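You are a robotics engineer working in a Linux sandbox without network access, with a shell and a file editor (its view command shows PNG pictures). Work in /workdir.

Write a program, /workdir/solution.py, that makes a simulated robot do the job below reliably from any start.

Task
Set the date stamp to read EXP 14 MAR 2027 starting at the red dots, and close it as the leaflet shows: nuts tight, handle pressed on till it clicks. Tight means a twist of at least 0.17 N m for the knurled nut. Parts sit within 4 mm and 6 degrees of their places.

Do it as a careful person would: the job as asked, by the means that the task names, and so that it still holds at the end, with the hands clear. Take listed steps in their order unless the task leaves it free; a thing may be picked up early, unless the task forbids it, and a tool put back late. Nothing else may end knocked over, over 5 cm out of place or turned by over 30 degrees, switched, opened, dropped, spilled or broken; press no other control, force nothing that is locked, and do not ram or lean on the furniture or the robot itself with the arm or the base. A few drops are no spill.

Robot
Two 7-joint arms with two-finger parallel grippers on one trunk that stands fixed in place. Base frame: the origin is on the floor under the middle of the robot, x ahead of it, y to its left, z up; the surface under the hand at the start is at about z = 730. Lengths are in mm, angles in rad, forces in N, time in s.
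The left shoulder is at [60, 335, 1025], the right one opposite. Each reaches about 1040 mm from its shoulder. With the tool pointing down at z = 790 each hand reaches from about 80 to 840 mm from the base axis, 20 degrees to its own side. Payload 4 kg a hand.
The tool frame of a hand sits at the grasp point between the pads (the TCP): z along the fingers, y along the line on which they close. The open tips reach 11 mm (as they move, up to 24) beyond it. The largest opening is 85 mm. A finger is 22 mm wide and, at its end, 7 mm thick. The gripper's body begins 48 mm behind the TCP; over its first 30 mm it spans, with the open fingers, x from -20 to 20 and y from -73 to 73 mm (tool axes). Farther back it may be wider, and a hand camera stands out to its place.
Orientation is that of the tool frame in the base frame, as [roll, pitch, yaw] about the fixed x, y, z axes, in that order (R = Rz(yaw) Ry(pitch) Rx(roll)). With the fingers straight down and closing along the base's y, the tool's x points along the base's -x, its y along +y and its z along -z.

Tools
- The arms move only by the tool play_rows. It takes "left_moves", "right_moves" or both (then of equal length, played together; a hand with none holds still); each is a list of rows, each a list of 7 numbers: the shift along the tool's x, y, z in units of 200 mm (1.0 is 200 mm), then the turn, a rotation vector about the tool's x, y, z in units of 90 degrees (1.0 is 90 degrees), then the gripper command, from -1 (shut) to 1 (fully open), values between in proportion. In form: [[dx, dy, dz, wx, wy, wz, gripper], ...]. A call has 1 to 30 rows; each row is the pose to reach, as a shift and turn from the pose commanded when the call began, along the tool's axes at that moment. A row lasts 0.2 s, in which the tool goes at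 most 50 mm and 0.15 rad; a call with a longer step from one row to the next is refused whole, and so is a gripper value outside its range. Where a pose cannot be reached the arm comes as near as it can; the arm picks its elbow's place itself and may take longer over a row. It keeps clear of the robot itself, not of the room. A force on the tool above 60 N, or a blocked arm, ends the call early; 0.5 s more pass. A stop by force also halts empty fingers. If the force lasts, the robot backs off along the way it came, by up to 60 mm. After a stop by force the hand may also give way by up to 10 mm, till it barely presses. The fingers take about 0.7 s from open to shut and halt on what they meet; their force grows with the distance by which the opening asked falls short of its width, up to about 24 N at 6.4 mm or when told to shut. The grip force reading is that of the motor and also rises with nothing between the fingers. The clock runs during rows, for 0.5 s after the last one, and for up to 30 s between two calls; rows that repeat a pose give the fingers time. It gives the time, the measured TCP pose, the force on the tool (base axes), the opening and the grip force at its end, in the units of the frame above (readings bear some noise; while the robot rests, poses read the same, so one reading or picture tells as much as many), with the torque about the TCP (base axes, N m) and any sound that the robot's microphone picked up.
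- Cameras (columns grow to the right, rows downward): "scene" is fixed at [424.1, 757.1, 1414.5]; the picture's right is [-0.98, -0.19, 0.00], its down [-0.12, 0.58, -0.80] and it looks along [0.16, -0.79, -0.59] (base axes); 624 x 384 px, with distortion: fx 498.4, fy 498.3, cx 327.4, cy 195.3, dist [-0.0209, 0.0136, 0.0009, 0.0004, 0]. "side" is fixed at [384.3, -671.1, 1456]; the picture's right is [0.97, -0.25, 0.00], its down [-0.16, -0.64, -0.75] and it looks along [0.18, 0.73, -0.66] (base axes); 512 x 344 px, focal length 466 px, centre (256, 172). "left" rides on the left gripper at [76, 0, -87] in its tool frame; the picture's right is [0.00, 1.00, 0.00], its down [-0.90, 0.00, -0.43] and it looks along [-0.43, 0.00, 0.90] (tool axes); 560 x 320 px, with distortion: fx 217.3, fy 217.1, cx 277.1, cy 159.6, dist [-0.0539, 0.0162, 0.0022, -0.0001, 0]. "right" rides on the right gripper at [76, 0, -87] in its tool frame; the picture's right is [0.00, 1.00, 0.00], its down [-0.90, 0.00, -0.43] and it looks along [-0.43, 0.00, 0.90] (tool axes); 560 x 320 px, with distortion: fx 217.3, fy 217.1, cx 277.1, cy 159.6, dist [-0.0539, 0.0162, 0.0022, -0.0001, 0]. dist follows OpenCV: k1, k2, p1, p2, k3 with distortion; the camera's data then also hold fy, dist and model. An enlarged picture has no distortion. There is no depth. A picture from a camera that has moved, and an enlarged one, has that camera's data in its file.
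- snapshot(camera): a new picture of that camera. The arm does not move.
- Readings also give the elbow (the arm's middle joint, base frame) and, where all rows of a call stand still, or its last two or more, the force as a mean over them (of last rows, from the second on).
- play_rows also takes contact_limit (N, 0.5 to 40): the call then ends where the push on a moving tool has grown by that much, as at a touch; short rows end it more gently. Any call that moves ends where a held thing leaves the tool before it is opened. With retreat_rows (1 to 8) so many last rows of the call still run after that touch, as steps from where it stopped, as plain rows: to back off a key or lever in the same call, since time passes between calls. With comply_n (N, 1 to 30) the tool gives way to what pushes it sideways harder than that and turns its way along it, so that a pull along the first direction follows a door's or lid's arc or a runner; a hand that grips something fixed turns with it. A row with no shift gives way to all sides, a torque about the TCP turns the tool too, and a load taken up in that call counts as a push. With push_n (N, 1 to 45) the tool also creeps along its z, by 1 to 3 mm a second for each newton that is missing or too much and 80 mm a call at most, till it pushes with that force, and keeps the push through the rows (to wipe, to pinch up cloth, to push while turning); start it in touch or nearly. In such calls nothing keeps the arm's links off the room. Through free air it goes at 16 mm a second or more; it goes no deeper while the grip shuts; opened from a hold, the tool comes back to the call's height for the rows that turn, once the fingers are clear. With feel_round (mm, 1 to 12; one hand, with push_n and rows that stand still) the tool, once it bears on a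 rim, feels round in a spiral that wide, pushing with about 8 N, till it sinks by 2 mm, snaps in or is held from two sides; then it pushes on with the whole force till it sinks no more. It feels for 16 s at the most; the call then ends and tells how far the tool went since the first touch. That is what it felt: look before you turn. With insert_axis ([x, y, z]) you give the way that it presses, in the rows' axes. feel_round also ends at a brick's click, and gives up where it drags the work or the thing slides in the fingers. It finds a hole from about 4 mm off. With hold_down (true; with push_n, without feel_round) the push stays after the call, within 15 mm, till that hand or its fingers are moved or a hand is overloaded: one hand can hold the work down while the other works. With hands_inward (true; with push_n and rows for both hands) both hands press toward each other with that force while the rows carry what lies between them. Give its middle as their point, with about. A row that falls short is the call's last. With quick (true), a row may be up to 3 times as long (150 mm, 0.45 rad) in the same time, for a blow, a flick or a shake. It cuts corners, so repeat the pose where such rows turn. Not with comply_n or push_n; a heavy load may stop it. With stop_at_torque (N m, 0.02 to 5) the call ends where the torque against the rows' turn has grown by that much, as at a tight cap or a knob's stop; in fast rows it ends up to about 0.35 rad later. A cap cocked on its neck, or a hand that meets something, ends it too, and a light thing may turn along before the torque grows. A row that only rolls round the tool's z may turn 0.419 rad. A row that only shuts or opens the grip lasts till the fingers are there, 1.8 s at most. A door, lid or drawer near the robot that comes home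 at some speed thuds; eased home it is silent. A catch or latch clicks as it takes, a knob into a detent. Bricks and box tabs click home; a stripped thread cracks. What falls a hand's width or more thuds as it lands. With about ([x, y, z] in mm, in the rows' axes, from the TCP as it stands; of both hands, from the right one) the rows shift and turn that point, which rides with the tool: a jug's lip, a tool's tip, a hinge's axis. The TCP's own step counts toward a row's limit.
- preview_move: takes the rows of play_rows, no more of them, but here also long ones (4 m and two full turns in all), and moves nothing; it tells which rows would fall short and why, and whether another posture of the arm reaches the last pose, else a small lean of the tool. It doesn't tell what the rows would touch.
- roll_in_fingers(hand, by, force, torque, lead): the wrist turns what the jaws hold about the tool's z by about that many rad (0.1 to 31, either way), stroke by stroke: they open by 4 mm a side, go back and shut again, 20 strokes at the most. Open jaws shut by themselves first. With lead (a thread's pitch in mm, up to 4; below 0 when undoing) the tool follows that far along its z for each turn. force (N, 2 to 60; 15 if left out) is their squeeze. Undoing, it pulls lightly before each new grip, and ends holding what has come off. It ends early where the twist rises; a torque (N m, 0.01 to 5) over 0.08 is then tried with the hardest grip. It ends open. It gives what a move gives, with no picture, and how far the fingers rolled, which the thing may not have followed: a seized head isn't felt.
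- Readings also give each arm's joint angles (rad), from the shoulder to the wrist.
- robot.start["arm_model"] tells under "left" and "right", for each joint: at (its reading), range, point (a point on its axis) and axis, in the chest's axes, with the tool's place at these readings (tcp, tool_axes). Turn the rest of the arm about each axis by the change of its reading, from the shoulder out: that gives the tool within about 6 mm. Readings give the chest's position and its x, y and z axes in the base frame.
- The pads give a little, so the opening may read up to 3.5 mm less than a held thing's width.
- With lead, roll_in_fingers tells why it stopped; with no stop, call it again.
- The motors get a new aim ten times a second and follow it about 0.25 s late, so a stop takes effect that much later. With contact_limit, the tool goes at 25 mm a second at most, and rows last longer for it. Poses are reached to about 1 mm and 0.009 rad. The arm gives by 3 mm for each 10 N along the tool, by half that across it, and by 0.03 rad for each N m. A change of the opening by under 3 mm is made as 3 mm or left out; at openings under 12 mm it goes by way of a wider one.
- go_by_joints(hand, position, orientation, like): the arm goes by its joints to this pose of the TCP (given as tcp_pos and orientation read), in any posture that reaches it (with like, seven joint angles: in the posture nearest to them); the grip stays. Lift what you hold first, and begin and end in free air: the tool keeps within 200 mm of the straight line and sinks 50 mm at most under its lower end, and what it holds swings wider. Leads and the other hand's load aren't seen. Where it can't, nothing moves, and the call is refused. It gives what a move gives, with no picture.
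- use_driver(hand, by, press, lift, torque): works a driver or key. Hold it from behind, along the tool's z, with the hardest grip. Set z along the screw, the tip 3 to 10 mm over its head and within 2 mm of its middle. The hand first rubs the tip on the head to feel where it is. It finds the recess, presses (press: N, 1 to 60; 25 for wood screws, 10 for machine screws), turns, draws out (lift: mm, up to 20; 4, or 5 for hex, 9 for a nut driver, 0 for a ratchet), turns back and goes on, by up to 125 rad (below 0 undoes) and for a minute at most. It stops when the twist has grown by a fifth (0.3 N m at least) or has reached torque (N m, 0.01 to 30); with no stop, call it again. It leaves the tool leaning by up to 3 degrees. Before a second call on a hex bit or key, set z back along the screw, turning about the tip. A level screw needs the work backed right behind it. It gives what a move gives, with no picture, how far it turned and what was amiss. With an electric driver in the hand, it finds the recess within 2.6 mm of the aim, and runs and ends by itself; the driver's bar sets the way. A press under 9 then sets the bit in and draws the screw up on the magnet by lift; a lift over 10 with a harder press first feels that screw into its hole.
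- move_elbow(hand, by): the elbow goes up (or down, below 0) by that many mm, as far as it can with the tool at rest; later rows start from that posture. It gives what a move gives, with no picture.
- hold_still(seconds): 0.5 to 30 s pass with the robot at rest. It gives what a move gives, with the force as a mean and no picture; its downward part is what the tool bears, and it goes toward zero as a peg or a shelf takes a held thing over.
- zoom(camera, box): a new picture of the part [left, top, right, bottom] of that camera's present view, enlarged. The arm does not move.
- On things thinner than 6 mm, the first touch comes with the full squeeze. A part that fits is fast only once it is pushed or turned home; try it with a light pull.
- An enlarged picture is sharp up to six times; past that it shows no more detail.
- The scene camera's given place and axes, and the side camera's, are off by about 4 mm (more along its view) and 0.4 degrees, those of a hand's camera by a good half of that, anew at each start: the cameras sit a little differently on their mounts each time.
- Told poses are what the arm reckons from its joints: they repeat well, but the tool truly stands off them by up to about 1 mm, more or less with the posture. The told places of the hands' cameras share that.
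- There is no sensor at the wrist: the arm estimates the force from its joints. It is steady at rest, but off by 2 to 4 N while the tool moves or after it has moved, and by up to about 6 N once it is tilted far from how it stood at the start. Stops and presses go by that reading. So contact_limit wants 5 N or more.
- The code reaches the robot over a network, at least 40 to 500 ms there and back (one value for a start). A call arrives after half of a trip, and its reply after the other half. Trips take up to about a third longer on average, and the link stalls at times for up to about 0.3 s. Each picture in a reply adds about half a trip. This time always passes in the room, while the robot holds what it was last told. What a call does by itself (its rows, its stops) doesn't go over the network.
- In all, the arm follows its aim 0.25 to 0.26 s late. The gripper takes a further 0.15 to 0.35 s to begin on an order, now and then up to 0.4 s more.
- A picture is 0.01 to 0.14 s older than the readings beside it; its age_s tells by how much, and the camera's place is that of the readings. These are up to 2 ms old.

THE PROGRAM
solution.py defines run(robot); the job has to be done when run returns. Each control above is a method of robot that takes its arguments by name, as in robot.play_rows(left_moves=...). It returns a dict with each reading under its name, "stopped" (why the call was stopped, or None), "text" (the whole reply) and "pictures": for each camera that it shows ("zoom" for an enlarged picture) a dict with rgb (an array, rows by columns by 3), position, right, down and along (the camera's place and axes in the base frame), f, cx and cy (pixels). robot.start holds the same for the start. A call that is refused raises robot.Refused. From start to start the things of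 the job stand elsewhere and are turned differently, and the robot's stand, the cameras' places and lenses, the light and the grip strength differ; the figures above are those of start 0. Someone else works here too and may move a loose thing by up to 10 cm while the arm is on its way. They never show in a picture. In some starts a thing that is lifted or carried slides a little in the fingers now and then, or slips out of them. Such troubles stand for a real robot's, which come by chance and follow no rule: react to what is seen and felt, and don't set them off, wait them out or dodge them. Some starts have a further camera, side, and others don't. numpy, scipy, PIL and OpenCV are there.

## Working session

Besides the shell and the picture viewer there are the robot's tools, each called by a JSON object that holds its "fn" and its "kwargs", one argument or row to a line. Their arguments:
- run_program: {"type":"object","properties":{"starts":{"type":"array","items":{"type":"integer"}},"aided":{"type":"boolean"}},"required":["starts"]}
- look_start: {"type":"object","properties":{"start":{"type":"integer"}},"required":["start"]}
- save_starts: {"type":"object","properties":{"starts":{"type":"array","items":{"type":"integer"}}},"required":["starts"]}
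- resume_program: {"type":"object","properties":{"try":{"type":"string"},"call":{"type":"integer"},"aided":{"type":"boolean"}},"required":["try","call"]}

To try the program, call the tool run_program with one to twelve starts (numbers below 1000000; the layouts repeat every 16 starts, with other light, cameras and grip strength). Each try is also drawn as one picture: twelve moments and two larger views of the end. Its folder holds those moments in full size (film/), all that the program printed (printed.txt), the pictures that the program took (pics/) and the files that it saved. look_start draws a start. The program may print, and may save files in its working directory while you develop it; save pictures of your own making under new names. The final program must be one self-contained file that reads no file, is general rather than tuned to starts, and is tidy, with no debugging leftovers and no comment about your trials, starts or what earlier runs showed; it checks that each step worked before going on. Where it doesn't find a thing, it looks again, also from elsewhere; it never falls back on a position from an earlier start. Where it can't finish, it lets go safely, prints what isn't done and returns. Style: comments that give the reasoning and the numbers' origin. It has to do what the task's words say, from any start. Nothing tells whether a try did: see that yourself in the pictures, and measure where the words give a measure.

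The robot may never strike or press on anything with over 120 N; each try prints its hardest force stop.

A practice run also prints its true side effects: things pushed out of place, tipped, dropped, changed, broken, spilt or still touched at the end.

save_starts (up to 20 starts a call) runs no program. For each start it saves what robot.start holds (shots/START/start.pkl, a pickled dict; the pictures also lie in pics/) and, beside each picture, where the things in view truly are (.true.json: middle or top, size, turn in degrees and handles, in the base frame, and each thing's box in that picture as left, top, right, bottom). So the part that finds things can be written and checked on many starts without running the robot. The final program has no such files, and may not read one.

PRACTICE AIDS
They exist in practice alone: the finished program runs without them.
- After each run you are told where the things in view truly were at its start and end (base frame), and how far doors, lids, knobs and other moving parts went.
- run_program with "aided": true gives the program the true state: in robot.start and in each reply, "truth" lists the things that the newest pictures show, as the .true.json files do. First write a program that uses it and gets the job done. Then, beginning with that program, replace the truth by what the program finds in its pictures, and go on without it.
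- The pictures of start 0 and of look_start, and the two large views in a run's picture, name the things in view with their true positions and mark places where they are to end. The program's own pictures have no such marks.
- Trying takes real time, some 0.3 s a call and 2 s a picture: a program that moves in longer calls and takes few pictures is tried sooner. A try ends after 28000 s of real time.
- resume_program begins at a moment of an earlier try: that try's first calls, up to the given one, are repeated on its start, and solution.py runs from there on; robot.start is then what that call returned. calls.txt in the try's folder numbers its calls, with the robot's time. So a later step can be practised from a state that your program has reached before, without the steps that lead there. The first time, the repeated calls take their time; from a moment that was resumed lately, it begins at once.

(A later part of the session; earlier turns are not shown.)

```bash
cd /workdir && cat src/00_head.py src/10_geometry.py src/20_parts.py; cut -c1-160 src/15_labels.py | head -30
```

```text
"""Sets the date stamp to EXP 14 MAR 2027 and closes it as its leaflet shows."""
import re
from contextlib import suppress
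from functools import cached_property, lru_cache, partial
from itertools import chain, combinations, islice, product

import cv2
import numpy as np
from scipy.optimize import least_squares
from scipy.spatial.transform import Rotation

X, Y, Z = np.eye(3)
rad = np.radians


class Trouble(Exception):
    """A step did not work; the message says which."""


class Missed(Trouble):
    """A part is not where it should be, on the board, in the fingers or in the stamp. The step can be tried again."""


class Blocked(Missed):
    """There is no clear way to where the hand should go."""


# ---------------------------------------------------------------- poses (4 x 4 matrices, mm)

def turn(axis, angle):
    """The pose turned by angle about a unit axis through the origin."""
    x, y, z = axis
    k = np.array([[0, -z, y], [z, 0, -x], [-y, x, 0]])
    return pose(np.eye(3) + np.sin(angle) * k + (1 - np.cos(angle)) * k @ k)


def pose(axes=None, origin=(0, 0, 0)):
    t = np.eye(4)
    if axes is not None:
        t[:3, :3] = axes
    t[:3, 3] = origin
    return t


def shift(x=0, y=0, z=0):
    return pose(None, (x, y, z))


def nudge(six):
    """The pose of a shift and a rotation vector."""
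    return pose(cv2.Rodrigues(np.array(six[3:], float))[0], six[:3])


def six(t):
    return np.r_[t[:3, 3], Rotation.from_matrix(t[:3, :3]).as_rotvec()]


def inv(t):
    return pose(t[:3, :3].T, -t[:3, :3].T @ t[:3, 3])


def carry(t, points):
    return np.asarray(points, float) @ t[:3, :3].T + t[:3, 3]


def at(t):
    return t[:3, 3]


def heading(t):
    return np.arctan2(t[1, 0], t[0, 0])


def lean(t):
    """Angle between a pose's z and the vertical."""
    return np.arccos(np.clip(t[2, 2], -1, 1))


def on_end(t):
    """Whether a pose's z points about straight up or down."""
    return abs(t[2, 2]) > 0.95


def raised(t, by):
    return shift(z=by) @ t


def level(t, z=None):
    """The upright pose nearest to t, at height z if given."""
    return shift(t[0, 3], t[1, 3], t[2, 3] if z is None else z) @ turn(Z, heading(t))


def gap(a, b):
    return np.linalg.norm(at(a) - at(b))


def wrap(angle):
    return (angle + np.pi) % (2 * np.pi) - np.pi


def unit(v):
    return v / np.linalg.norm(v, axis=-1, keepdims=True)


def aimed(yaw, tilt):
    """Tool axes from degrees. Yaw 0, tilt 0: fingers down, closing along y, camera towards -x.
    Tilt turns about the closing line; above 0 it lifts the camera over the fingertips."""
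    return turn(Z, rad(yaw)) @ turn(Y, np.pi + rad(tilt))


def shell(low, high, step):
    """Points on the faces of a box, at most step apart."""
    ticks = [np.linspace(a, b, int(np.ceil((b - a) / step)) + 1) for a, b in zip(low, high)]
    points = np.stack(np.meshgrid(*ticks), -1).reshape(-1, 3)
    return points[(np.isclose(points, low) | np.isclose(points, high)).any(1)]


class Box:
    """An obstacle: the corners low and high in the axes of a pose, grown by a margin."""

    def __init__(self, t, low, high, margin=0.0):
        self.pose = t @ shift(*np.add(low, high) / 2)
        self.half = np.subtract(high, low) / 2 + margin

    def distance(self, points):
        out = np.abs((points - at(self.pose)) @ self.pose[:3, :3]) - self.half
        return np.linalg.norm(np.maximum(out, 0), axis=-1) + np.minimum(out.max(-1), 0)


def clearance(some_balls, boxes):
    """Least distance between balls (rows of x, y, z, radius) and boxes."""
    return min((box.distance(some_balls[:, :3]) - some_balls[:, 3]).min() for box in boxes)


def balls(points, radius):
    return np.c_[points, np.full(len(points), float(radius))]


def moved(t, some_balls):
    return np.c_[carry(t, some_balls[:, :3]), some_balls[:, 3]]




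# ---------------------------------------------------------------- shapes
# Edges are rows of place and direction. A skin is rows of place, outward normal times area, and colour.

MAT, WOOD, BRASS, RED, DARK, BLACK, GREY, GLASS = range(8)


def straight(a, b, count):
    a, b = np.array(a, float), np.array(b, float)
    return np.c_[a + np.outer(np.arange(count) + 0.5, b - a) / count, np.tile(unit(b - a), (count, 1))]


def circle(middle, radius, count):
    angle = np.arange(count) * 2 * np.pi / count
    out = np.c_[np.cos(angle), np.sin(angle), 0 * angle]
    return np.c_[middle + radius * out, np.cross(Z, out)]


def polygon(corners, step):
    corners = np.array(corners, float)
    return np.vstack([straight(a + unit(b - a), b - unit(b - a), int(np.linalg.norm(b - a) / step))
                      for a, b in zip(corners, np.roll(corners, -1, 0))])


def rectangle(x, y, z, step):
    return polygon([(-x, -y, z), (x, -y, z), (x, y, z), (-x, y, z)], step)


def cells(low, high, step):
    """The middles of the cells that a box, a face or a line is cut into."""
    counts = np.maximum(1, np.rint(np.subtract(high, low) / step)).astype(int)
    ticks = [a + (b - a) * (np.arange(n) + 0.5) / n for a, b, n in zip(low, high, counts)]
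    return np.stack(np.meshgrid(*ticks), -1).reshape(-1, 3)


def face(low, high, normal, colour, step=2.0):
    points, size = cells(low, high, step), np.subtract(high, low)
    return np.c_[points, np.tile([*normal * size[size > 0].prod() / len(points), colour], (len(points), 1))]


def box_skin(x, y, bottom, top, colour, lid=None, base=None, step=2.0):
    ends = [(z, way, shade) for z, way, shade in ((top, Z, lid), (bottom, -Z, base)) if shade is not None]
    return np.vstack([*(face((s * x, -y, bottom), (s * x, y, top), s * X, colour, step) for s in (-1, 1)),
                      *(face((-x, s * y, bottom), (x, s * y, top), s * Y, colour, step) for s in (-1, 1)),
                      *(face((-x, -y, z), (x, y, z), way, shade, step) for z, way, shade in ends)])


def round_skin(outline, colour, step=2.0):
    """The skin of a turned part, from its (radius, height) outline, bottom to top."""
    rings = []
    for (r0, z0), (r1, z1) in zip(outline, outline[1:]):
        middles = straight((r0, 0, z0), (r1, 0, z1), max(1, round(np.hypot(r1 - r0, z1 - z0) / step)))
        for radius, _, z in middles[:, :3]:
            out = circle(0, 1, max(4, round(2 * np.pi * radius / step)))[:, :3]
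            normal = (out * (z1 - z0) - Z * (r1 - r0)) * 2 * np.pi * radius / (len(out) * len(middles))
            rings.append(np.c_[radius * out + z * Z, normal, np.full(len(out), colour)])
    return np.vstack(rings)


def silhouette(outline, eye):
    """The edges at which a turned part ends, seen from an eye above it: those points of its rings
    whose line of sight passes through no other ring."""
    rings = np.vstack([np.linspace(a, b, 1 + int((b[1] - a[1]) / 1.5), endpoint=False)
                       for a, b in zip(outline, outline[1:])])
    edges = np.vstack([circle(z * Z, radius, int(5 * radius)) for radius, z in rings])
    rays = edges[:, :3] - eye
    crossings = eye[:2] + rays[:, None, :2] * ((rings[:, 1] - eye[2]) / rays[:, 2:])[..., None]
    return edges[(np.linalg.norm(crossings, axis=2) > rings[:, 0] - 0.05).all(1)]


# ---------------------------------------------------------------- the stamp's parts
# All sizes are measured in calibrated pictures. The frame's axes: origin in the middle of its top,
# x from the red dots to the far end, y towards the leaflet (up, as the text reads), z up.

BOARD, TABLE = -18.0, -30.0           # heights of the green board and of the table
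BOARD_SIZE = ((-305, -200), (305, 350))
LEAFLET_FOOT = 146.0
WALL = 510.0                          # behind the table
SEARCHED = ((-375, -250), (375, 300))  # loose things lie on the board or just beside it
SLOT_END = 77.8
TYPE_TOP = 16.5                       # of seated blocks and the wedge; the plate lies on it
STUDS, STUD_TOP = (-94.0, 94.0), 41.5
FRAME_EDGES = np.vstack([
    rectangle(106.45, 19.12, 0, 4), rectangle(78.2, 12.14, 0, 4),
    *(straight((-76, y, -12), (76, y, -12), 24) for y in (-8.56, 8.56)),       # the ledges in the slot
    *(circle((-94.1, y, 0), 5.95, 20) for y in (-12, 12)),                     # the red dots
    *(circle((x, 0, STUD_TOP), 1.96, 12) for x in STUDS)])
FRAME_SKIN = np.vstack([
    *(face((-98, y - 4, 0), (-90, y + 4, 0), 8 * Z, RED) for y in (-12, 12)),    # the small dots count eightfold
    *(face((-78, y - 3, 0), (106, y + 3, 0), Z, GREY, 4) for y in (-15.5, 15.5)),
    face((79, -12, 0), (106, 12, 0), Z, GREY, 4),
    *(face((-70, y - 3, BOARD), (70, y + 3, BOARD), Z, MAT, 6) for y in (-40, 40))])


class Kind:
    """A kind of loose part. Its axes have their origin in its middle, z up as it is fitted.
    solids: the corners of boxes round it. tilts: the ways it can lie. spins: the turns about z that
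    leave it the same. sides: where the pads can take it, as the turn that brings y onto the closing
    line, the width between the pads and the corners of the face or line that they touch. It is fitted
    by the first of them, with the tool leaning by slant degrees at most. tops: for the first of the
    ways to lie, the edges that show from above. outline: that of a turned part without sharp edges."""

    def __init__(self, name, solids, skin, tilts, sides, spins=(0,), slant=20, tops=(), outline=(), label=None):
        self.name, self.solids, self.skin, self.sides, self.slant = name, solids, skin, sides, slant
        self.tops, self.outline, self.label, self.half = tops, outline, label, np.abs(skin[:, :3]).max(0)
        self.spins, self.round = np.array([turn(Z, rad(angle)) for angle in spins]), len(spins) > 2
        self.rests = [self.resting(turn(axis, rad(angle))) for axis, angle in tilts]
        self.upright = self.resting(np.eye(4))
        self.balls = balls(np.vstack([shell(*solid, 8) for solid in solids]), 1)
        if label is not None:
            rows, columns = np.indices(label.shape).reshape(2, -1)
            cell = np.c_[columns + 0.5 - self.half[0], self.half[1] - 0.5 - rows] * LABEL_CELL
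            self.label_points = np.insert(cell, 2, self.half[2], axis=1)

    def resting(self, t):
        """The pose t, raised so that the part just touches the height 0."""
        return raised(t, -carry(t, self.skin[:, :3])[:, 2].min())

    def matt(self, t):
        """The skin that shows its own colour at the pose t: brass mirrors the mat in all faces but the top."""
        return self.skin[(self.skin[:, 6] != BRASS) | (unit(self.skin[:, 3:6]) @ t[2, :3] > 0.5)]

    def edges(self, t, eyes):
        """The edges that show at the pose t from these places above, or None if they are not known."""
        eye = carry(inv(t), eyes[0])
        if self.outline and len(eyes) == 1 and unit(eye)[2] > 0.6:
            return silhouette(self.outline, eye)
        return next((top for rest, top in zip(self.rests, self.tops) if rest[2, :3] @ t[2, :3] > 0.82), None)

    def settled(self, t):
        """The way of lying that is nearest to the pose t."""
        return max(self.rests + [self.upright], key=lambda rest: rest[2, :3] @ t[2, :3])


def block(name, width, tilts, label=None):
    """A wooden block on a red rubber foot."""
    x = width / 2
    skin = np.vstack([box_skin(x, 11, -11.5, 16.5, WOOD, lid=GREY), box_skin(x - 1, 7.5, -16.5, -11.5, RED, base=RED)])
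    return Kind(name, [((-x, -11, -16.5), (x, 11, 16.5))], skin, tilts, label=label,
                sides=[(ALONG_Y, 22, (-x, 0, -11.5), (x, 0, 16.5)), (ALONG_X, width, (-11, 0, -11.5), (11, 0, 16.5)),
                       (ALONG_Z, 33, (1 - x, 0, -7.5), (x - 1, 0, 7.5))])


UPRIGHT, ON_A_SIDE, ON_ITS_HEAD = [(Y, 0)], [(Y, 90), (X, 90)], [(Y, 180)]
ALONG_X, ALONG_Y, ALONG_Z = turn(Z, np.pi / 2), np.eye(4), turn(X, np.pi / 2)
END_TO_END = (ALONG_Z, inv(ALONG_Z))  # the only hold on a round part that lies crosswise far out
ANY_TURN = range(0, 360, 15)
BLOCKS = {name: block(name, label.shape[1], UPRIGHT, label) for name, label in LABELS.items()}
# a block whose label does not face up is known by its width alone till it is stood up
TIPPED = [block("tipped block", width, ON_A_SIDE + ON_ITS_HEAD) for width in (14, 28)]
WEDGE_FLANK = [(6.8, 13.7), (6.8, -4.3), (4.8, -13.7)]          # x and z; it tapers towards its foot
WEDGE = Kind("wedge", [((-7, -11, -14), (7, 11, 14))],
             np.vstack([box_skin(7, 11, -8, 14, BRASS, lid=BRASS), box_skin(5, 11, -14, -8, BRASS, base=BRASS)]),
             UPRIGHT + ON_A_SIDE + ON_ITS_HEAD,
             [(ALONG_Y, 22, (-7, 0, -14), (7, 0, 14)), (ALONG_X, 14, (-11, 0, -8), (11, 0, 14))],
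             spins=(0, 180),
             tops=[rectangle(6.7, 10.72, 14, 1),
                   polygon([(-x, side * 10.7, z) for side in (-1, 1) for x, z in WEDGE_FLANK[::side]], 1),
                   polygon([(side * x, 10.9, z) for side in (-1, 1) for x, z in WEDGE_FLANK[::side]], 1),
                   rectangle(4.8, 10.72, -14, 1)])
COLLAR = 7.5                          # the radius of the collar under a nut
NUT = Kind("nut", [((-12, -12, -6.5), (12, 12, 6.5))],
           round_skin([(4, -6.5), (COLLAR, -6.5), (COLLAR, -3.7), (12, -3.7), (12, 6.5), (4, 6.5)], BLACK),
           UPRIGHT + [(Y, 90)] + ON_ITS_HEAD,
           [(ALONG_Y, 24, (0, 0, -6.5), (0, 0, 6.5)), *((closing, 13, (-7, 0, -7), (7, 0, 7)) for closing in END_TO_END)],
           spins=ANY_TURN, slant=4,
           tops=[np.vstack([circle((0, 0, 6.5), 11.6, 48), circle((0, 0, 6.5), 3.7, 32)])])
HANDLE_OUTLINE = [(5, -34.5), (12, -34.5), (12, -16.5), (10.8, -16.5), (9, -7.5), (10.8, 1.5), (16.6, 11.5),
                  (17.6, 21.5), (13.6, 30), (6.5, 34), (0, 34.5)]
HANDLE = Kind("handle", [((-12, -12, -34.5), (12, 12, 4)), ((-18, -18, 4), (18, 18, 34.5))],
              round_skin(HANDLE_OUTLINE, RED, 2.5), UPRIGHT + [(Y, 84)],
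              # It is fitted by its straight foot, since the knob pivots between the pads at each touch.
              [(ALONG_Y, 24, (0, 0, -34.5), (0, 0, -16.5)), (ALONG_Y, 36, (0, 0, 14), (0, 0, 26)),
               *((closing, 69, (-5, 0, -5), (5, 0, 5)) for closing in END_TO_END)],
              spins=ANY_TURN, slant=55, outline=HANDLE_OUTLINE)
PIN_TOP = 21.0                        # in the plate's axes
# The pin is the only hold on the plate that lets the hand lean towards the robot.
PLATE = Kind("plate", [((-107, -14, -5), (107, 14, 5)), ((-4, -4, 5), (4, 4, PIN_TOP))],
             np.vstack([box_skin(107, 14, -5, 5, GLASS, lid=GLASS, base=GLASS, step=3),
                        round_skin([(4, 5), (4, PIN_TOP)], GLASS)]), UPRIGHT + [(X, 90)],
             [(ALONG_X, 8, (0, 0, 5), (0, 0, PIN_TOP))], spins=(0, 180), slant=30,
             tops=[np.vstack([rectangle(106.7, 13.85, 4.7, 3), circle((0, 0, PIN_TOP - 0.3), 3.75, 20),
                              *(circle((x, 0, 4.7), 3.7, 20) for x in STUDS)]),
                   np.vstack([polygon([(x, 13.8, z) for x, z in ((-106.7, -4.7), (106.7, -4.7), (106.7, 4.7), (-106.7, 4.7))], 3),
                              *(straight((x, 0, 8), (x, 0, PIN_TOP - 1), 15) for x in (-3.9, 3.9))])])


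class Thing:
    """A part where it was last seen, and how well it matched the pictures."""

    def __init__(self, kind, t, match=1.0):
        self.kind, self.pose, self.match = kind, t, match

    def boxes(self, margin=0.0):
        return [Box(self.pose, *solid, margin) for solid in self.kind.solids]


def stamp_frame(frame, margin=0.0):
    """The frame, its studs and the two ends of its cradle."""
    return [Box(frame, (-107, -19.5, BOARD), (107, 19.5, 0), margin),
            *(Box(frame, (x - 3, -3, 0), (x + 3, 3, STUD_TOP), margin) for x in STUDS),
            *(Box(frame, (x - 17, -32, BOARD), (x + 17, 32, -8), margin) for x in (-101, 101))]


def leaflet(frame, margin=0.0):
    """Its stand is on the board behind the frame; it leans back by 30 degrees."""
    return Box(frame @ shift(0, LEAFLET_FOOT, BOARD) @ turn(X, rad(-30)), (-212, 0, 0), (212, 40, 308), margin)


def on_board(frame, points, margin=0.0):
    place = carry(inv(frame), points)[..., :2]
    return ((BOARD_SIZE[0] < place - margin) & (place + margin < BOARD_SIZE[1])).all(-1)


def on_frame(frame, point, margin=0.0):
    return (np.abs(carry(inv(frame), point)[:2]) - margin < (107, 19.5)).all()


def floor(frame, point):
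    """The height of what a thing at this point stands on."""
    return frame[2, 3] + (BOARD if on_board(frame, point) else TABLE)


# ---------------------------------------------------------------- the labels on the type blocks
# Each label as the hand camera sees it from above, one character per cell, with its wooden rim.

LABEL_CELL = 0.989                    # mm
SHADES = "@#%*+=-:. "
FIGURES = """
*============*|+============+|+============+|+-----------=+|+============+|+=--=========+|+============+
=............+|=.          .=|=.          .=|-.         ..=|=........   .=|-            =|=.   ........=
=.    ..    .+|=            =|=            =|-           .=|=.           =|-            =|=           .=
=.  :=**=:  .+|=    :=+-   .=|=   :=++=:   =|-   :=++=:  .=|=.    .-==:  =|=  -======-  =|= :=====++=:.=
=. :%@@@@%: .+|=  .=%@@*   .+|=  -%@@@@%-  =|-  =#@@@@%- .=|=.    -#@@-  =|= .%@@@@@@*  =|=.=@@@@@@@@=.=
=..*@#=+#@+..+|=..+##@@*   .+|= .%@#++#@%..=|- :#@%=+#@%..=|=.   .%@@@-  =|= .#@*====-  =|= :+****%@@-.=
=.:#@= .+@#:.+|+..%*-%@*   .+|= -##-  +@#:.=|- -%%:  +@#:.=|=.  .+@%@@-  =|= .#@=       =|=     ..*@*..=
=.-@#-  -@#-.+|+..:..%@*   .+|= .::.  =@#:.=|-  ..   +@#:.=|=.  -#%=#@-  =|= :#@=:::.  .=|=      =@#- .=
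=.=@#:  -@@-.+|+.   .%@*   .+|=      :%@%..=|=    .:=##+..=|=. .%#-:#@-  =|=.:#@%###*: .=|=     :%@+. .=
=.=@#:  -@@=.+|+.   .%@*.  .+|=     :*@#-  =|=    =#@#+. .=|=..+@+.:#@-  =|=.-@@@%#@@%:.=|=    .+@#:  .=
=.=@#:  -@@=.=|+.   .%@*.  .+|=    :%@#=.  =|=    -*%##=..=|=.:#%: :#@-  =|=.:**=::+@@=.=|=    :#@+   .=
=.=@#:  -@@-.=|+.   .%@*.  .+|=   -%@%-    =|=     ..+@#-.=|=.*@*--=@@+:.=|+.......:#@+.=|=    +@#:   .=
= -#@-  =@#:.=|+.   .%@*   .+|=. -#@%:     =|= :--   :#@=.=|=:%@@@@@@@@%:=|+..::...:#@+.=|=   .%@*.   .=
= .%@+..*@%..=|=    .%@*.  .+|=..%@%:....  =|=.+##- .=@@=.=|=.+****%@@%+.=|+.=##-..=@@=.=|=   :#@=    .=
=  +@#**@@= .=|= .+**#@#**-.=|=.=@@#*****-.=|= -#@#**#@#:.=|=      :#@-  =|+.-#@#**#@%:.=|=   =@@-    .=
=  .*#@@#+. .=|= .#@@@@@@@+.=|=.+@@@@@@@#=.=|=  =#@@@@#=..=|=      :##-  =|+..=#@@@@%-..=|=   =@#:    .=
=   .:==:.  .=|=  --------:.=|=.:========: =|=   :=++=:...+|=      .--.  =|+. .:-==-.. .=|=   :--.    .=
=            =|=  ..........=|=. ........  =|=  ..........+|=        .   =|+............=|=    ...... .=
=            =|=.+%%%%%%%%+.=|=.+********+.=|=.+********+:+|=.+********+.=|+:+********+.=|=.+********+.=
=            =|=.+********+.=|=.+********+.=|=.+%%%%%%%%*:+|=.+********+.=|+:*%%%%%%%%+.=|=.+***%%%%%+.=
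=.          .=|=............=|=............=|=..::::::::::+|=. ..........=|+............+|=............=
+============+|+============+|+============+|+============*|+============+|*++++++++====*|+============+
```

```bash
cd /workdir && cat src/30_arm.py src/40_picture.py
```

```text
# ---------------------------------------------------------------- the arms

OPEN = 85.0
START_HEIGHT = 730.0             # of the table, by the task
WRIST = 309.4                    # TCP to the point where the wrist's axes meet (from the arm model)
UPPER_ARM, FOREARM = 420.8, 314.4
REACH = 731.0                    # shoulder to wrist; 4 mm short of the straight arm
LIFT = 50.0                      # takes a part from the board to over the tops of all the others
CAMERA = np.array([75.6, 0, -86.2])   # in the tool frame
CAMERA_TILT = rad(25.5)          # its line of sight leans this much towards the fingers
MOUNT_ERROR = np.array([2, 2, 4, 0.005, 0.005, 0.005])   # how far its told pose is off, by the task


def fingertip(opening):
    """How far the tips reach beyond the TCP: they ride on 57 mm links, 11 mm when open."""
    return min(24.5, np.sqrt(57.2 ** 2 - (opening / 2 - 4.9) ** 2) - 32)


def finger_boxes(opening):
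    """Pad, its backing, knuckle and links of the finger on the +y side, as measured in pictures of them."""
    tip, inner = fingertip(opening), opening / 2
    return [((-11, inner, tip - 38), (11, inner + 7.5, tip)),
            ((-7, inner + 7.5, tip - 38), (7, inner + 14.5, tip - 6)),
            ((-15, inner + 2, tip - 55), (15, inner + 30, tip - 40)),
            ((-18, 20, -90), (18, max(62, inner + 30), tip - 65))]


def hand_boxes(opening):
    """The hand in the tool frame: corners of boxes, each with a safety margin. That is small at the pads,
    which have to come close to things."""
    finger = [(*box, margin) for box, margin in zip(finger_boxes(opening), (1, 1, 4, 7))]
    return [*finger, *(((x0, -y1, z0), (x1, -y0, z1), margin) for (x0, y0, z0), (x1, y1, z1), margin in finger),
            ((-18, -24, -80), (18, 24, -50), 4),            # palm
            ((-55, -19, -120), (-35, 19, -83), 7),          # box opposite the camera
            ((68, -21, -115), (99, 21, -84), 7),            # camera
            ((40, -45, -162), (78, 45, -143), 10)]          # housing on the wrist


@lru_cache(maxsize=None)
def hand_balls(opening):
    """The outline of hand and wrist in the tool frame. The larger the margin, the fewer balls it takes."""
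    return np.vstack([*(balls(shell(low, high, 5 + 2.6 * margin), margin) for low, high, margin in hand_boxes(opening)),
                      balls([(0, 0, z) for z in (-115, -145, -180, -215)], 47),
                      balls([(0, 0, z) for z in (-260, -WRIST)], 68)])


class Arm:
    """One arm: its kinematics, its last readings and the plain moves."""

    def __init__(self, link, name):
        self.link, self.name = link, name
        self.side = 1 if name == "left" else -1
        start = link.robot.start
        model = start["arm_model"][name]
        chest = pose(np.array(start["chest axes"]).T, start["chest position"])
        self.zero, self.limits = np.array(model["at"]), np.array(model["range"])
        self.points = carry(chest, model["point"])
        self.axes = unit(np.array(model["axis"]) @ chest[:3, :3].T)
        self.tool = chest @ pose(Rotation.from_matrix(np.array(model["tool_axes"]).T).as_matrix(), model["tcp"])
        self.shoulder = np.r_[self.points[0, 0], self.points[1, 1:]]
        self.lens = {key: start["pictures"][name][key] for key in ("f", "cx", "cy", "rgb")}
        self.start = self.now
        self.order = self.now        # the pose last commanded, from which rows count
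        self.opening = OPEN          # the opening last commanded
        self.mount = np.eye(4)       # the camera's true pose in its told pose
        self.held = None             # the Thing in the fingers, its pose in the tool frame
        self.grasp = None            # the Grasp it was taken in
        self.aloft = self.now[2, 3]  # the height at which it last was in free air
        self.barred = []             # poses not to be tried again

    def read(self, what):
        return np.array(self.link.last[f"{self.name}_{what}"], float)

    @property
    def now(self):
        return pose(Rotation.from_euler("xyz", self.read("orientation")).as_matrix(), self.read("tcp_pos"))

    @property
    def width(self):
        return float(self.read("width"))

    def forward(self, joints):
        """The tool's pose and each joint's point and axis at these joint angles."""
        t, points, axes = np.eye(4), [], []
        for point, axis, angle in zip(self.points, self.axes, joints - self.zero):
            points.append(carry(t, point))
            axes.append(t[:3, :3] @ axis)
            step = turn(axis, angle)
            step[:3, 3] = point - step[:3, :3] @ point
            t = t @ step
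        return t @ self.tool, np.array(points), np.array(axes)

    def stretch(self, t):
        return np.linalg.norm(carry(t, (0, 0, -WRIST)) - self.shoulder)

    def above(self, t, by):
        """The pose t raised, and brought nearer to the shoulder as far as the reach wants it."""
        inward = unit((self.shoulder - at(t)) * (1, 1, 0))
        return next((higher for back in range(0, 200, 20)
                     if self.stretch(higher := shift(*back * inward + by * Z) @ t) < REACH - 10), t)

    def posture(self, t, reach=REACH):
        """Joint angles that reach t with the elbow up and room left in every joint, or None."""
        stretch = self.stretch(t)
        if not 300 < stretch < reach or any(gap(t, other) < 25 and np.linalg.norm(six(inv(t) @ other)[3:]) < 0.4
                                            for other in self.barred):
            return None
        way = carry(t, (0, 0, -WRIST)) - self.shoulder
        bend = np.arccos(min(0.995, (stretch ** 2 - UPPER_ARM ** 2 - FOREARM ** 2) / (2 * UPPER_ARM * FOREARM)))
        lift = (np.arctan2(np.hypot(*way[:2]), way[2])
                - np.arctan2(FOREARM * np.sin(bend), UPPER_ARM + FOREARM * np.cos(bend)))
        free = [0, 1, 3, 4, 5, 6]
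        for swivel in (-0.3, 0.35, -0.95):     # swinging the elbow shifts the last joint's dead zone
            q = np.array([-self.side * np.arctan2(way[1], way[0]), lift, swivel, bend, 0, np.pi - lift - bend, 0])
            tool, _, axes = self.forward(q)
            left = inv(tool) @ t
            q[6] = np.arctan2(left[1, 0] - left[0, 1], left[0, 0] + left[1, 1]) * np.sign(axes[6] @ tool[:3, 2])
            for _ in range(25):
                tool, points, axes = self.forward(q)
                # 300 mm per rad weighs turns like shifts
                miss = np.r_[at(t) - at(tool), 300 * cv2.Rodrigues(t[:3, :3] @ tool[:3, :3].T)[0].ravel()]
                if np.linalg.norm(miss) < 0.5:
                    q = wrap(q)
                    room = np.minimum(q - self.limits[:, 0], self.limits[:, 1] - q)
                    # a nearly straight wrist (sixth joint) would swing round in small moves
                    if (room > (0.1, 0.1, 0.1, 0.02, 0.5, 0.1, 0.2)).all() and q[5] > 0.3:
                        return q
                    break
                slope = np.vstack([np.cross(axes, at(tool) - points).T, 300 * axes.T])[:, free]
                step = np.linalg.solve(slope.T @ slope + 25 * np.eye(6), slope.T @ miss)
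                q[free] += step * min(1, 0.5 / np.abs(step).max())
        return None

    def body(self, opening, loaded=True):
        """Balls round hand and load, in the tool frame."""
        load = [moved(self.held.pose, self.held.kind.balls)] if self.held and loaded else []
        return np.vstack([hand_balls(round(opening)), *load])

    def outline(self, joints, opening, loaded=True):
        """Balls round hand, load and forearm at these joint angles."""
        tool, points, _ = self.forward(joints)
        return np.vstack([moved(tool, self.body(opening, loaded)), balls(np.linspace(points[3], points[5], 6), 60)])

    def play(self, poses, **options):
        """Play one row for each of these poses (base frame); returns the reply."""
        rows = [six(inv(self.order) @ t) / (200, 200, 200, np.pi / 2, np.pi / 2, np.pi / 2) for t in poses]
        rows = [[*map(float, row), 2 * self.opening / OPEN - 1] for row in rows]
        reply = self.link.call("play_rows", **{self.name + "_moves": rows}, **options)
        # after a stop, a push or a row that fell short the arm is not where the rows said
        lost = reply["stopped"] or "push_n" in options or gap(self.now, poses[-1]) > 12
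        self.order = self.now if lost else poses[-1]
        self.check_hold()
        return reply

    def roll(self, angle, torque, lead):
        """Turn what is between the fingers stroke by stroke. Returns how far they turned and why they stopped."""
        reply = self.link.call("roll_in_fingers", hand=self.name, by=float(angle), torque=torque, lead=lead)
        self.order, self.opening = self.now, self.width
        return float(reply["fingers rolled"]), reply["stopped"] or ""

    @property
    def holding(self):
        # the pads give by up to 3.5 mm
        return self.held is not None and self.width > self.grasp.width - 4

    def check_hold(self):
        if self.held and not self.holding:
            raise Missed(f"the {self.held.kind.name} left the fingers")

    def line(self, goal, step=20.0, rest=0, **options):
        """Go straight to goal by step mm a row, then stay for rest rows."""
        way = six(inv(self.order) @ goal)
        count = int(np.clip(np.ceil(max(np.linalg.norm(way[:3]) / step, np.linalg.norm(way[3:]) / 0.1)), 1, 30 - rest))
        return self.play([self.order @ nudge(way * (k + 1) / count) for k in range(count)] + [goal] * rest, **options)

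    def steer(self, goal, step=20.0, **options):
        """Like line, but making up for what the last move missed by. Friction keeps the tool up to
        1.5 mm off its order, and steadily so while it moves one way."""
        return self.line(goal @ inv(self.now) @ self.order, step, **options)

    def slide(self, way, step=20.0, **options):
        return self.line(shift(*way) @ self.order, step, **options)

    def set_fingers(self, opening):
        """Open or shut; a row that does nothing else lasts till the fingers are there."""
        if opening != self.opening:
            self.opening = opening
            self.play([self.order] * 2)
        return self.width

    def swing(self, goal, joints, halvings=2):
        """Go to a pose by the joints. With a load the robot refuses some wide swings, but takes their halves."""
        try:
            reply = self.link.call("go_by_joints", hand=self.name, position=at(goal).tolist(), like=joints.tolist(),
                                   orientation=Rotation.from_matrix(goal[:3, :3]).as_euler("xyz").tolist())
        except self.link.robot.Refused:
            if not halvings:
                raise
            middle = (self.read("joint angles") + joints) / 2
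            self.swing(self.forward(middle)[0], middle, halvings - 1)
            return self.swing(goal, joints, halvings - 1)
        self.order, self.aloft = self.now if reply["stopped"] else goal, self.now[2, 3]
        self.check_hold()
        if reply["stopped"]:
            raise Missed(f"the {self.name} arm was stopped on its way")

    def camera(self, tool=None):
        """The camera's pose (picture's right, its down, line of sight) with the tool at this pose."""
        tool = self.now if tool is None else tool
        return tool @ shift(*CAMERA) @ turn(Y, -CAMERA_TILT) @ turn(Z, np.pi / 2) @ self.mount

    def picture(self, point, span):
        """An enlarged picture round a point, at least span mm high there if the lens allows."""
        lens = self.lens
        height, width = lens["rgb"].shape[:2]
        x, y, depth = carry(inv(self.camera()), point)
        half = np.array([width, height]) / 2 / np.clip(height * depth / (lens["f"] * span), 1, 6)
        centre = np.clip((lens["cx"] + lens["f"] * x / depth, lens["cy"] + lens["f"] * y / depth),
                         half, (width, height) - half)
        box = np.rint(np.r_[centre - half, centre + half]).astype(int).tolist()
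        data = self.link.robot.zoom(camera=self.name, box=box)["pictures"]["zoom"]
        self.link.keep(self, data)  #DBG
        return Picture(data, self)


class Link:
    """The robot, its latest readings and what its microphone has heard."""

    def __init__(self, robot):
        self.robot, self.last = robot, robot.start
        self.sounds = []
        self.calls, self.pics, self.logf = 0, 0, open("log.txt", "w", buffering=1)  #DBG

    def call(self, control, **arguments):
        self.last = getattr(self.robot, control)(**arguments)
        self.sounds += re.findall(r"heard: (.*)", self.last["text"])
        self.note(control, arguments)  #DBG
        return self.last
#DBG<

    def note(self, control, a):
        self.calls += 1
        r = self.last
        h = a.get("hand") or ("left" if "left_moves" in a else "right")
        o = {k: v for k, v in a.items() if k not in ("left_moves", "right_moves", "hand", "position", "like", "orientation")}
        extra = [l for l in r["text"].split("\n") if not l.startswith(("left_", "right_", "chest", "clock", "left joints", "right joints"))]
        self.log(f"  [{self.calls}] {r['clock']} {control} {h} {o or ''} p{r[h + '_tcp_pos']} F{r[h + '_contact_force']} T{r[h + '_torque']} w{r[h + '_width']} g{r[h + '_grip_force']}", r["stopped"] or "", *extra)

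    def log(self, *a):
        print(*a, file=self.logf)

    def keep(self, arm, data):
        import pickle
        self.calls += 1
        self.pics += 1
        d = dict(data)
        d["rgb"] = cv2.imencode(".png", data["rgb"])[1]
        pickle.dump(dict(data=d, hand=arm.name, tool=arm.now, mount=arm.mount, opening=float(arm.read("width")), truth=self.last.get("truth"), held=arm.held and (arm.held.kind.name, arm.held.pose)), open(f"p{self.calls:04d}.pkl", "wb"))
        self.log(f"  [{self.calls}] picture {arm.name} f{data['f']}")
#DBG>




# ---------------------------------------------------------------- pictures

def ramp(value, low, high):
    """-1 at low, 1 at high, straight in between."""
    return np.clip(2 * (value - low) / (high - low) - 1, -1, 1)


class Picture:
    """An enlarged (so undistorted) picture from a hand's camera."""

    def __init__(self, data, arm):
        self.arm, self.tool, self.opening = arm, arm.now, arm.width
        self.told = pose(Rotation.from_matrix(np.array([data["right"], data["down"], data["along"]]).T).as_matrix(),
                         data["position"])
        self.f, self.centre = data["f"], np.array([data["cx"], data["cy"]])
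        self.rgb = cv2.GaussianBlur(data["rgb"].astype(np.float32), (0, 0), 0.9)
        self.size = np.array(self.rgb.shape[1::-1])

    @property
    def camera(self):
        return self.told @ self.arm.mount

    def pixels(self, points):
        seen = carry(inv(self.camera), points)
        return self.centre + self.f * seen[..., :2] / np.maximum(seen[..., 2:], 1)

    def point(self, pixels, z):
        """Where the rays through these pixels meet the height z."""
        rays = np.insert((pixels - self.centre) / self.f, 2, 1, axis=-1) @ self.camera[:3, :3].T
        return at(self.camera) + rays * (z - self.camera[2, 3]) / np.minimum(rays[..., 2:], -1e-3)

    def scale(self, point):
        """Pixels per mm at a point."""
        return self.f / carry(inv(self.camera), point)[..., 2]

    def inside(self, points, margin=3):
        pixels = self.pixels(points)
        return ((pixels > margin) & (pixels < self.size - margin)).all(-1)

    def shows(self, points, margin=3):
        """Which points lie in the picture and above the fingers, which rise from its lower edge."""
        x, _, z = np.moveaxis(carry(inv(self.tool), points) - CAMERA, -1, 0)
        return self.inside(points, margin) & (-x < 0.53 * z)      # the tips' corners stand at 0.58

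    @staticmethod
    def sample(image, pixels):
        flat = pixels.reshape(-1, pixels.shape[-2], 2).astype(np.float32)
        values = cv2.remap(image, flat[..., 0], flat[..., 1], cv2.INTER_LINEAR, borderMode=cv2.BORDER_CONSTANT)
        return values.reshape(pixels.shape[:-1] + image.shape[2:])

    @cached_property
    def tones(self):
        """Redness, blueness and brightness as logarithms against the green mat, which takes out the
        camera's colour cast and exposure. The mat is the greenest large area."""
        r, g, b = np.moveaxis(np.log(self.rgb + 4), -1, 0)
        tones = np.dstack([r - g, b - g, g])
        lit = tones[::4, ::4][g[::4, ::4] > np.log(30)]
        other = lit[:, :2].max(1)
        mat = np.median(lit[other <= np.percentile(other, 8)], 0)
        for _ in range(4):
            mat = np.median(lit[np.abs(lit - mat)[:, :2].sum(1) < 0.12], 0)
        return tones - mat

    def hidden(self, points, boxes):
        """Which points have one of these boxes in the 45 mm between them and the camera."""
        sight = points[:, None] + unit(at(self.camera) - points)[:, None] * np.arange(3, 46, 3)[:, None]
        return np.any([(box.distance(sight) < 1).any(1) for box in boxes] + [np.zeros(len(points), bool)], 0)

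    def match(self, edges, t, reach, hiders):
        """For the edge points in view (rows of place and direction), the strongest colour step across
        each, within reach mm. Returns the points, the pixels found and the way across in mm per pixel."""
        points = carry(t, edges[:, :3])
        keep = self.inside(points, 6) & ~self.hidden(points, hiders)
        keep[keep] = self.free[tuple(self.pixels(points[keep]).astype(int).T[::-1])]
        if not keep.any():
            return np.zeros((0, 3)), np.zeros((0, 2)), np.zeros((0, 2))
        edges, scale, pixels = edges[keep], self.scale(points[keep]), self.pixels(points[keep])
        along = unit(self.pixels(carry(t, edges[:, :3] + 0.1 * edges[:, 3:])) - pixels)
        across = along[:, ::-1] * (1, -1)
        far = np.ceil(max(2, reach * scale.mean())) + 1
        steps = np.arange(-far, far + 0.1, 0.5)
        lines = pixels[:, None] + steps[:, None] * across[:, None]
        colours = sum(self.sample(self.rgb, lines + k * along[:, None]) for k in (-1.5, 0, 1.5))
        rise = np.linalg.norm(colours[:, 2:] - colours[:, :-2], axis=2)
        peak = np.clip(rise.argmax(1), 1, len(steps) - 4)
        before, top, after = (rise[np.arange(len(peak)), peak + k] for k in (-1, 0, 1))
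        between = np.clip((before - after) / np.minimum(2 * (before - 2 * top + after), -1e-6), -1, 1)
        return edges[:, :3], pixels + (steps[peak + 1] + between / 2)[:, None] * across, across / scale[:, None]

    @cached_property
    def votes(self):
        """For each colour, how well each pixel fits it, from -1 to 1. The ramps lie between the clusters
        of (redness, blueness): mat (0, 0), greys (0.26, 0.1), wood (0.41, -0.3), brass (0.47, -0.8),
        red (1.4, -0.05) and the mat through the plate (0.03, 0.055)."""
        red, blue, light = np.moveaxis(self.tones, -1, 0)
        least = np.minimum.reduce
        grey = least([ramp(red, 0.08, 0.2), ramp(red, 0.5, 0.38), ramp(blue, -0.12, 0)])
        white = ramp(self.rgb.min(2), 170, 200)           # so bright that the camera cuts off its colour
        dark = least([grey, ramp(light, 0.05, -0.2)])
        black = least([ramp(light, -1, -1.3), ramp(red, 0.6, 0.45)])      # darker than shadows, whatever it mirrors
        glare = least([ramp(light, 0.45, 0.65), ramp(blue, 0, -0.2)])
        glass = ramp(cv2.GaussianBlur(blue, (0, 0), 1), 0.005, 0.05)
        return self.free * np.array([
            least([ramp(red, 0.2, 0.08), -white]),
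            least([ramp(blue, -0.05, -0.2), ramp(blue, -0.7, -0.5), ramp(red, 0.15, 0.3), ramp(red, 0.8, 0.6)]),
            least([np.maximum.reduce([ramp(blue, -0.35, -0.6), glare, np.minimum(white, 0)]), ramp(red, 0.85, 0.65)]),
            least([ramp(red, 0.5, 0.85), ramp(blue + 0.2 * red, -0.06, 0.04)]),       # not orange
            dark, np.maximum(dark, black), np.maximum(grey, white), glass], np.float32)

    def outline(self, boxes, margin=0.0):
        """The pixels that these boxes cover."""
        mask = np.zeros(self.size[::-1], np.uint8)
        for box in boxes:
            corners = carry(box.pose, shell(-box.half - margin, box.half + margin, 40))
            corners = corners[carry(inv(self.camera), corners)[:, 2] > 10]       # those in front of the lens
            if len(corners) > 2:
                cv2.fillConvexPoly(mask, cv2.convexHull(np.rint(self.pixels(corners)).astype(np.int32)), 1)
        return mask > 0

    @cached_property
    def free(self):
        """The pixels that the hand's own fingers leave free."""
        return ~self.outline([Box(self.tool @ side, *box, margin) for side in (np.eye(4), turn(Z, np.pi))
                              for box, margin in zip(finger_boxes(self.opening), (0.5, 1.5, 4, 4))])

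    def overlap(self, skin, poses, votes):
        """For each pose of a skin, the sum of the votes over the pixels it covers, and their number."""
        local = inv(self.camera) @ poses
        turned = local[:, :3, :3].transpose(0, 2, 1)
        points = skin[:, :3] @ turned + local[:, None, :3, 3]
        area = np.maximum(0, -((skin[:, 3:6] @ turned) * points).sum(-1)) * self.f ** 2 / points[..., 2] ** 3
        pixels = self.centre + self.f * points[..., :2] / points[..., 2:]
        area *= ((pixels > 0) & (pixels < self.size - 1)).all(-1)
        pixels[..., 1] += skin[:, 6] * self.size[1]        # the colours' maps are read as one tall picture
        return (area * self.sample(votes.reshape(-1, self.size[0]), pixels)).sum(1), area.sum(1)

    def brightness(self, point):
        """The picture in grey, as soft at this point as the label sheets are (0.5 mm)."""
        return cv2.GaussianBlur(self.rgb.mean(2), (0, 0), np.sqrt(max(0.1, (0.5 * self.scale(point)) ** 2 - 1.5)))
```

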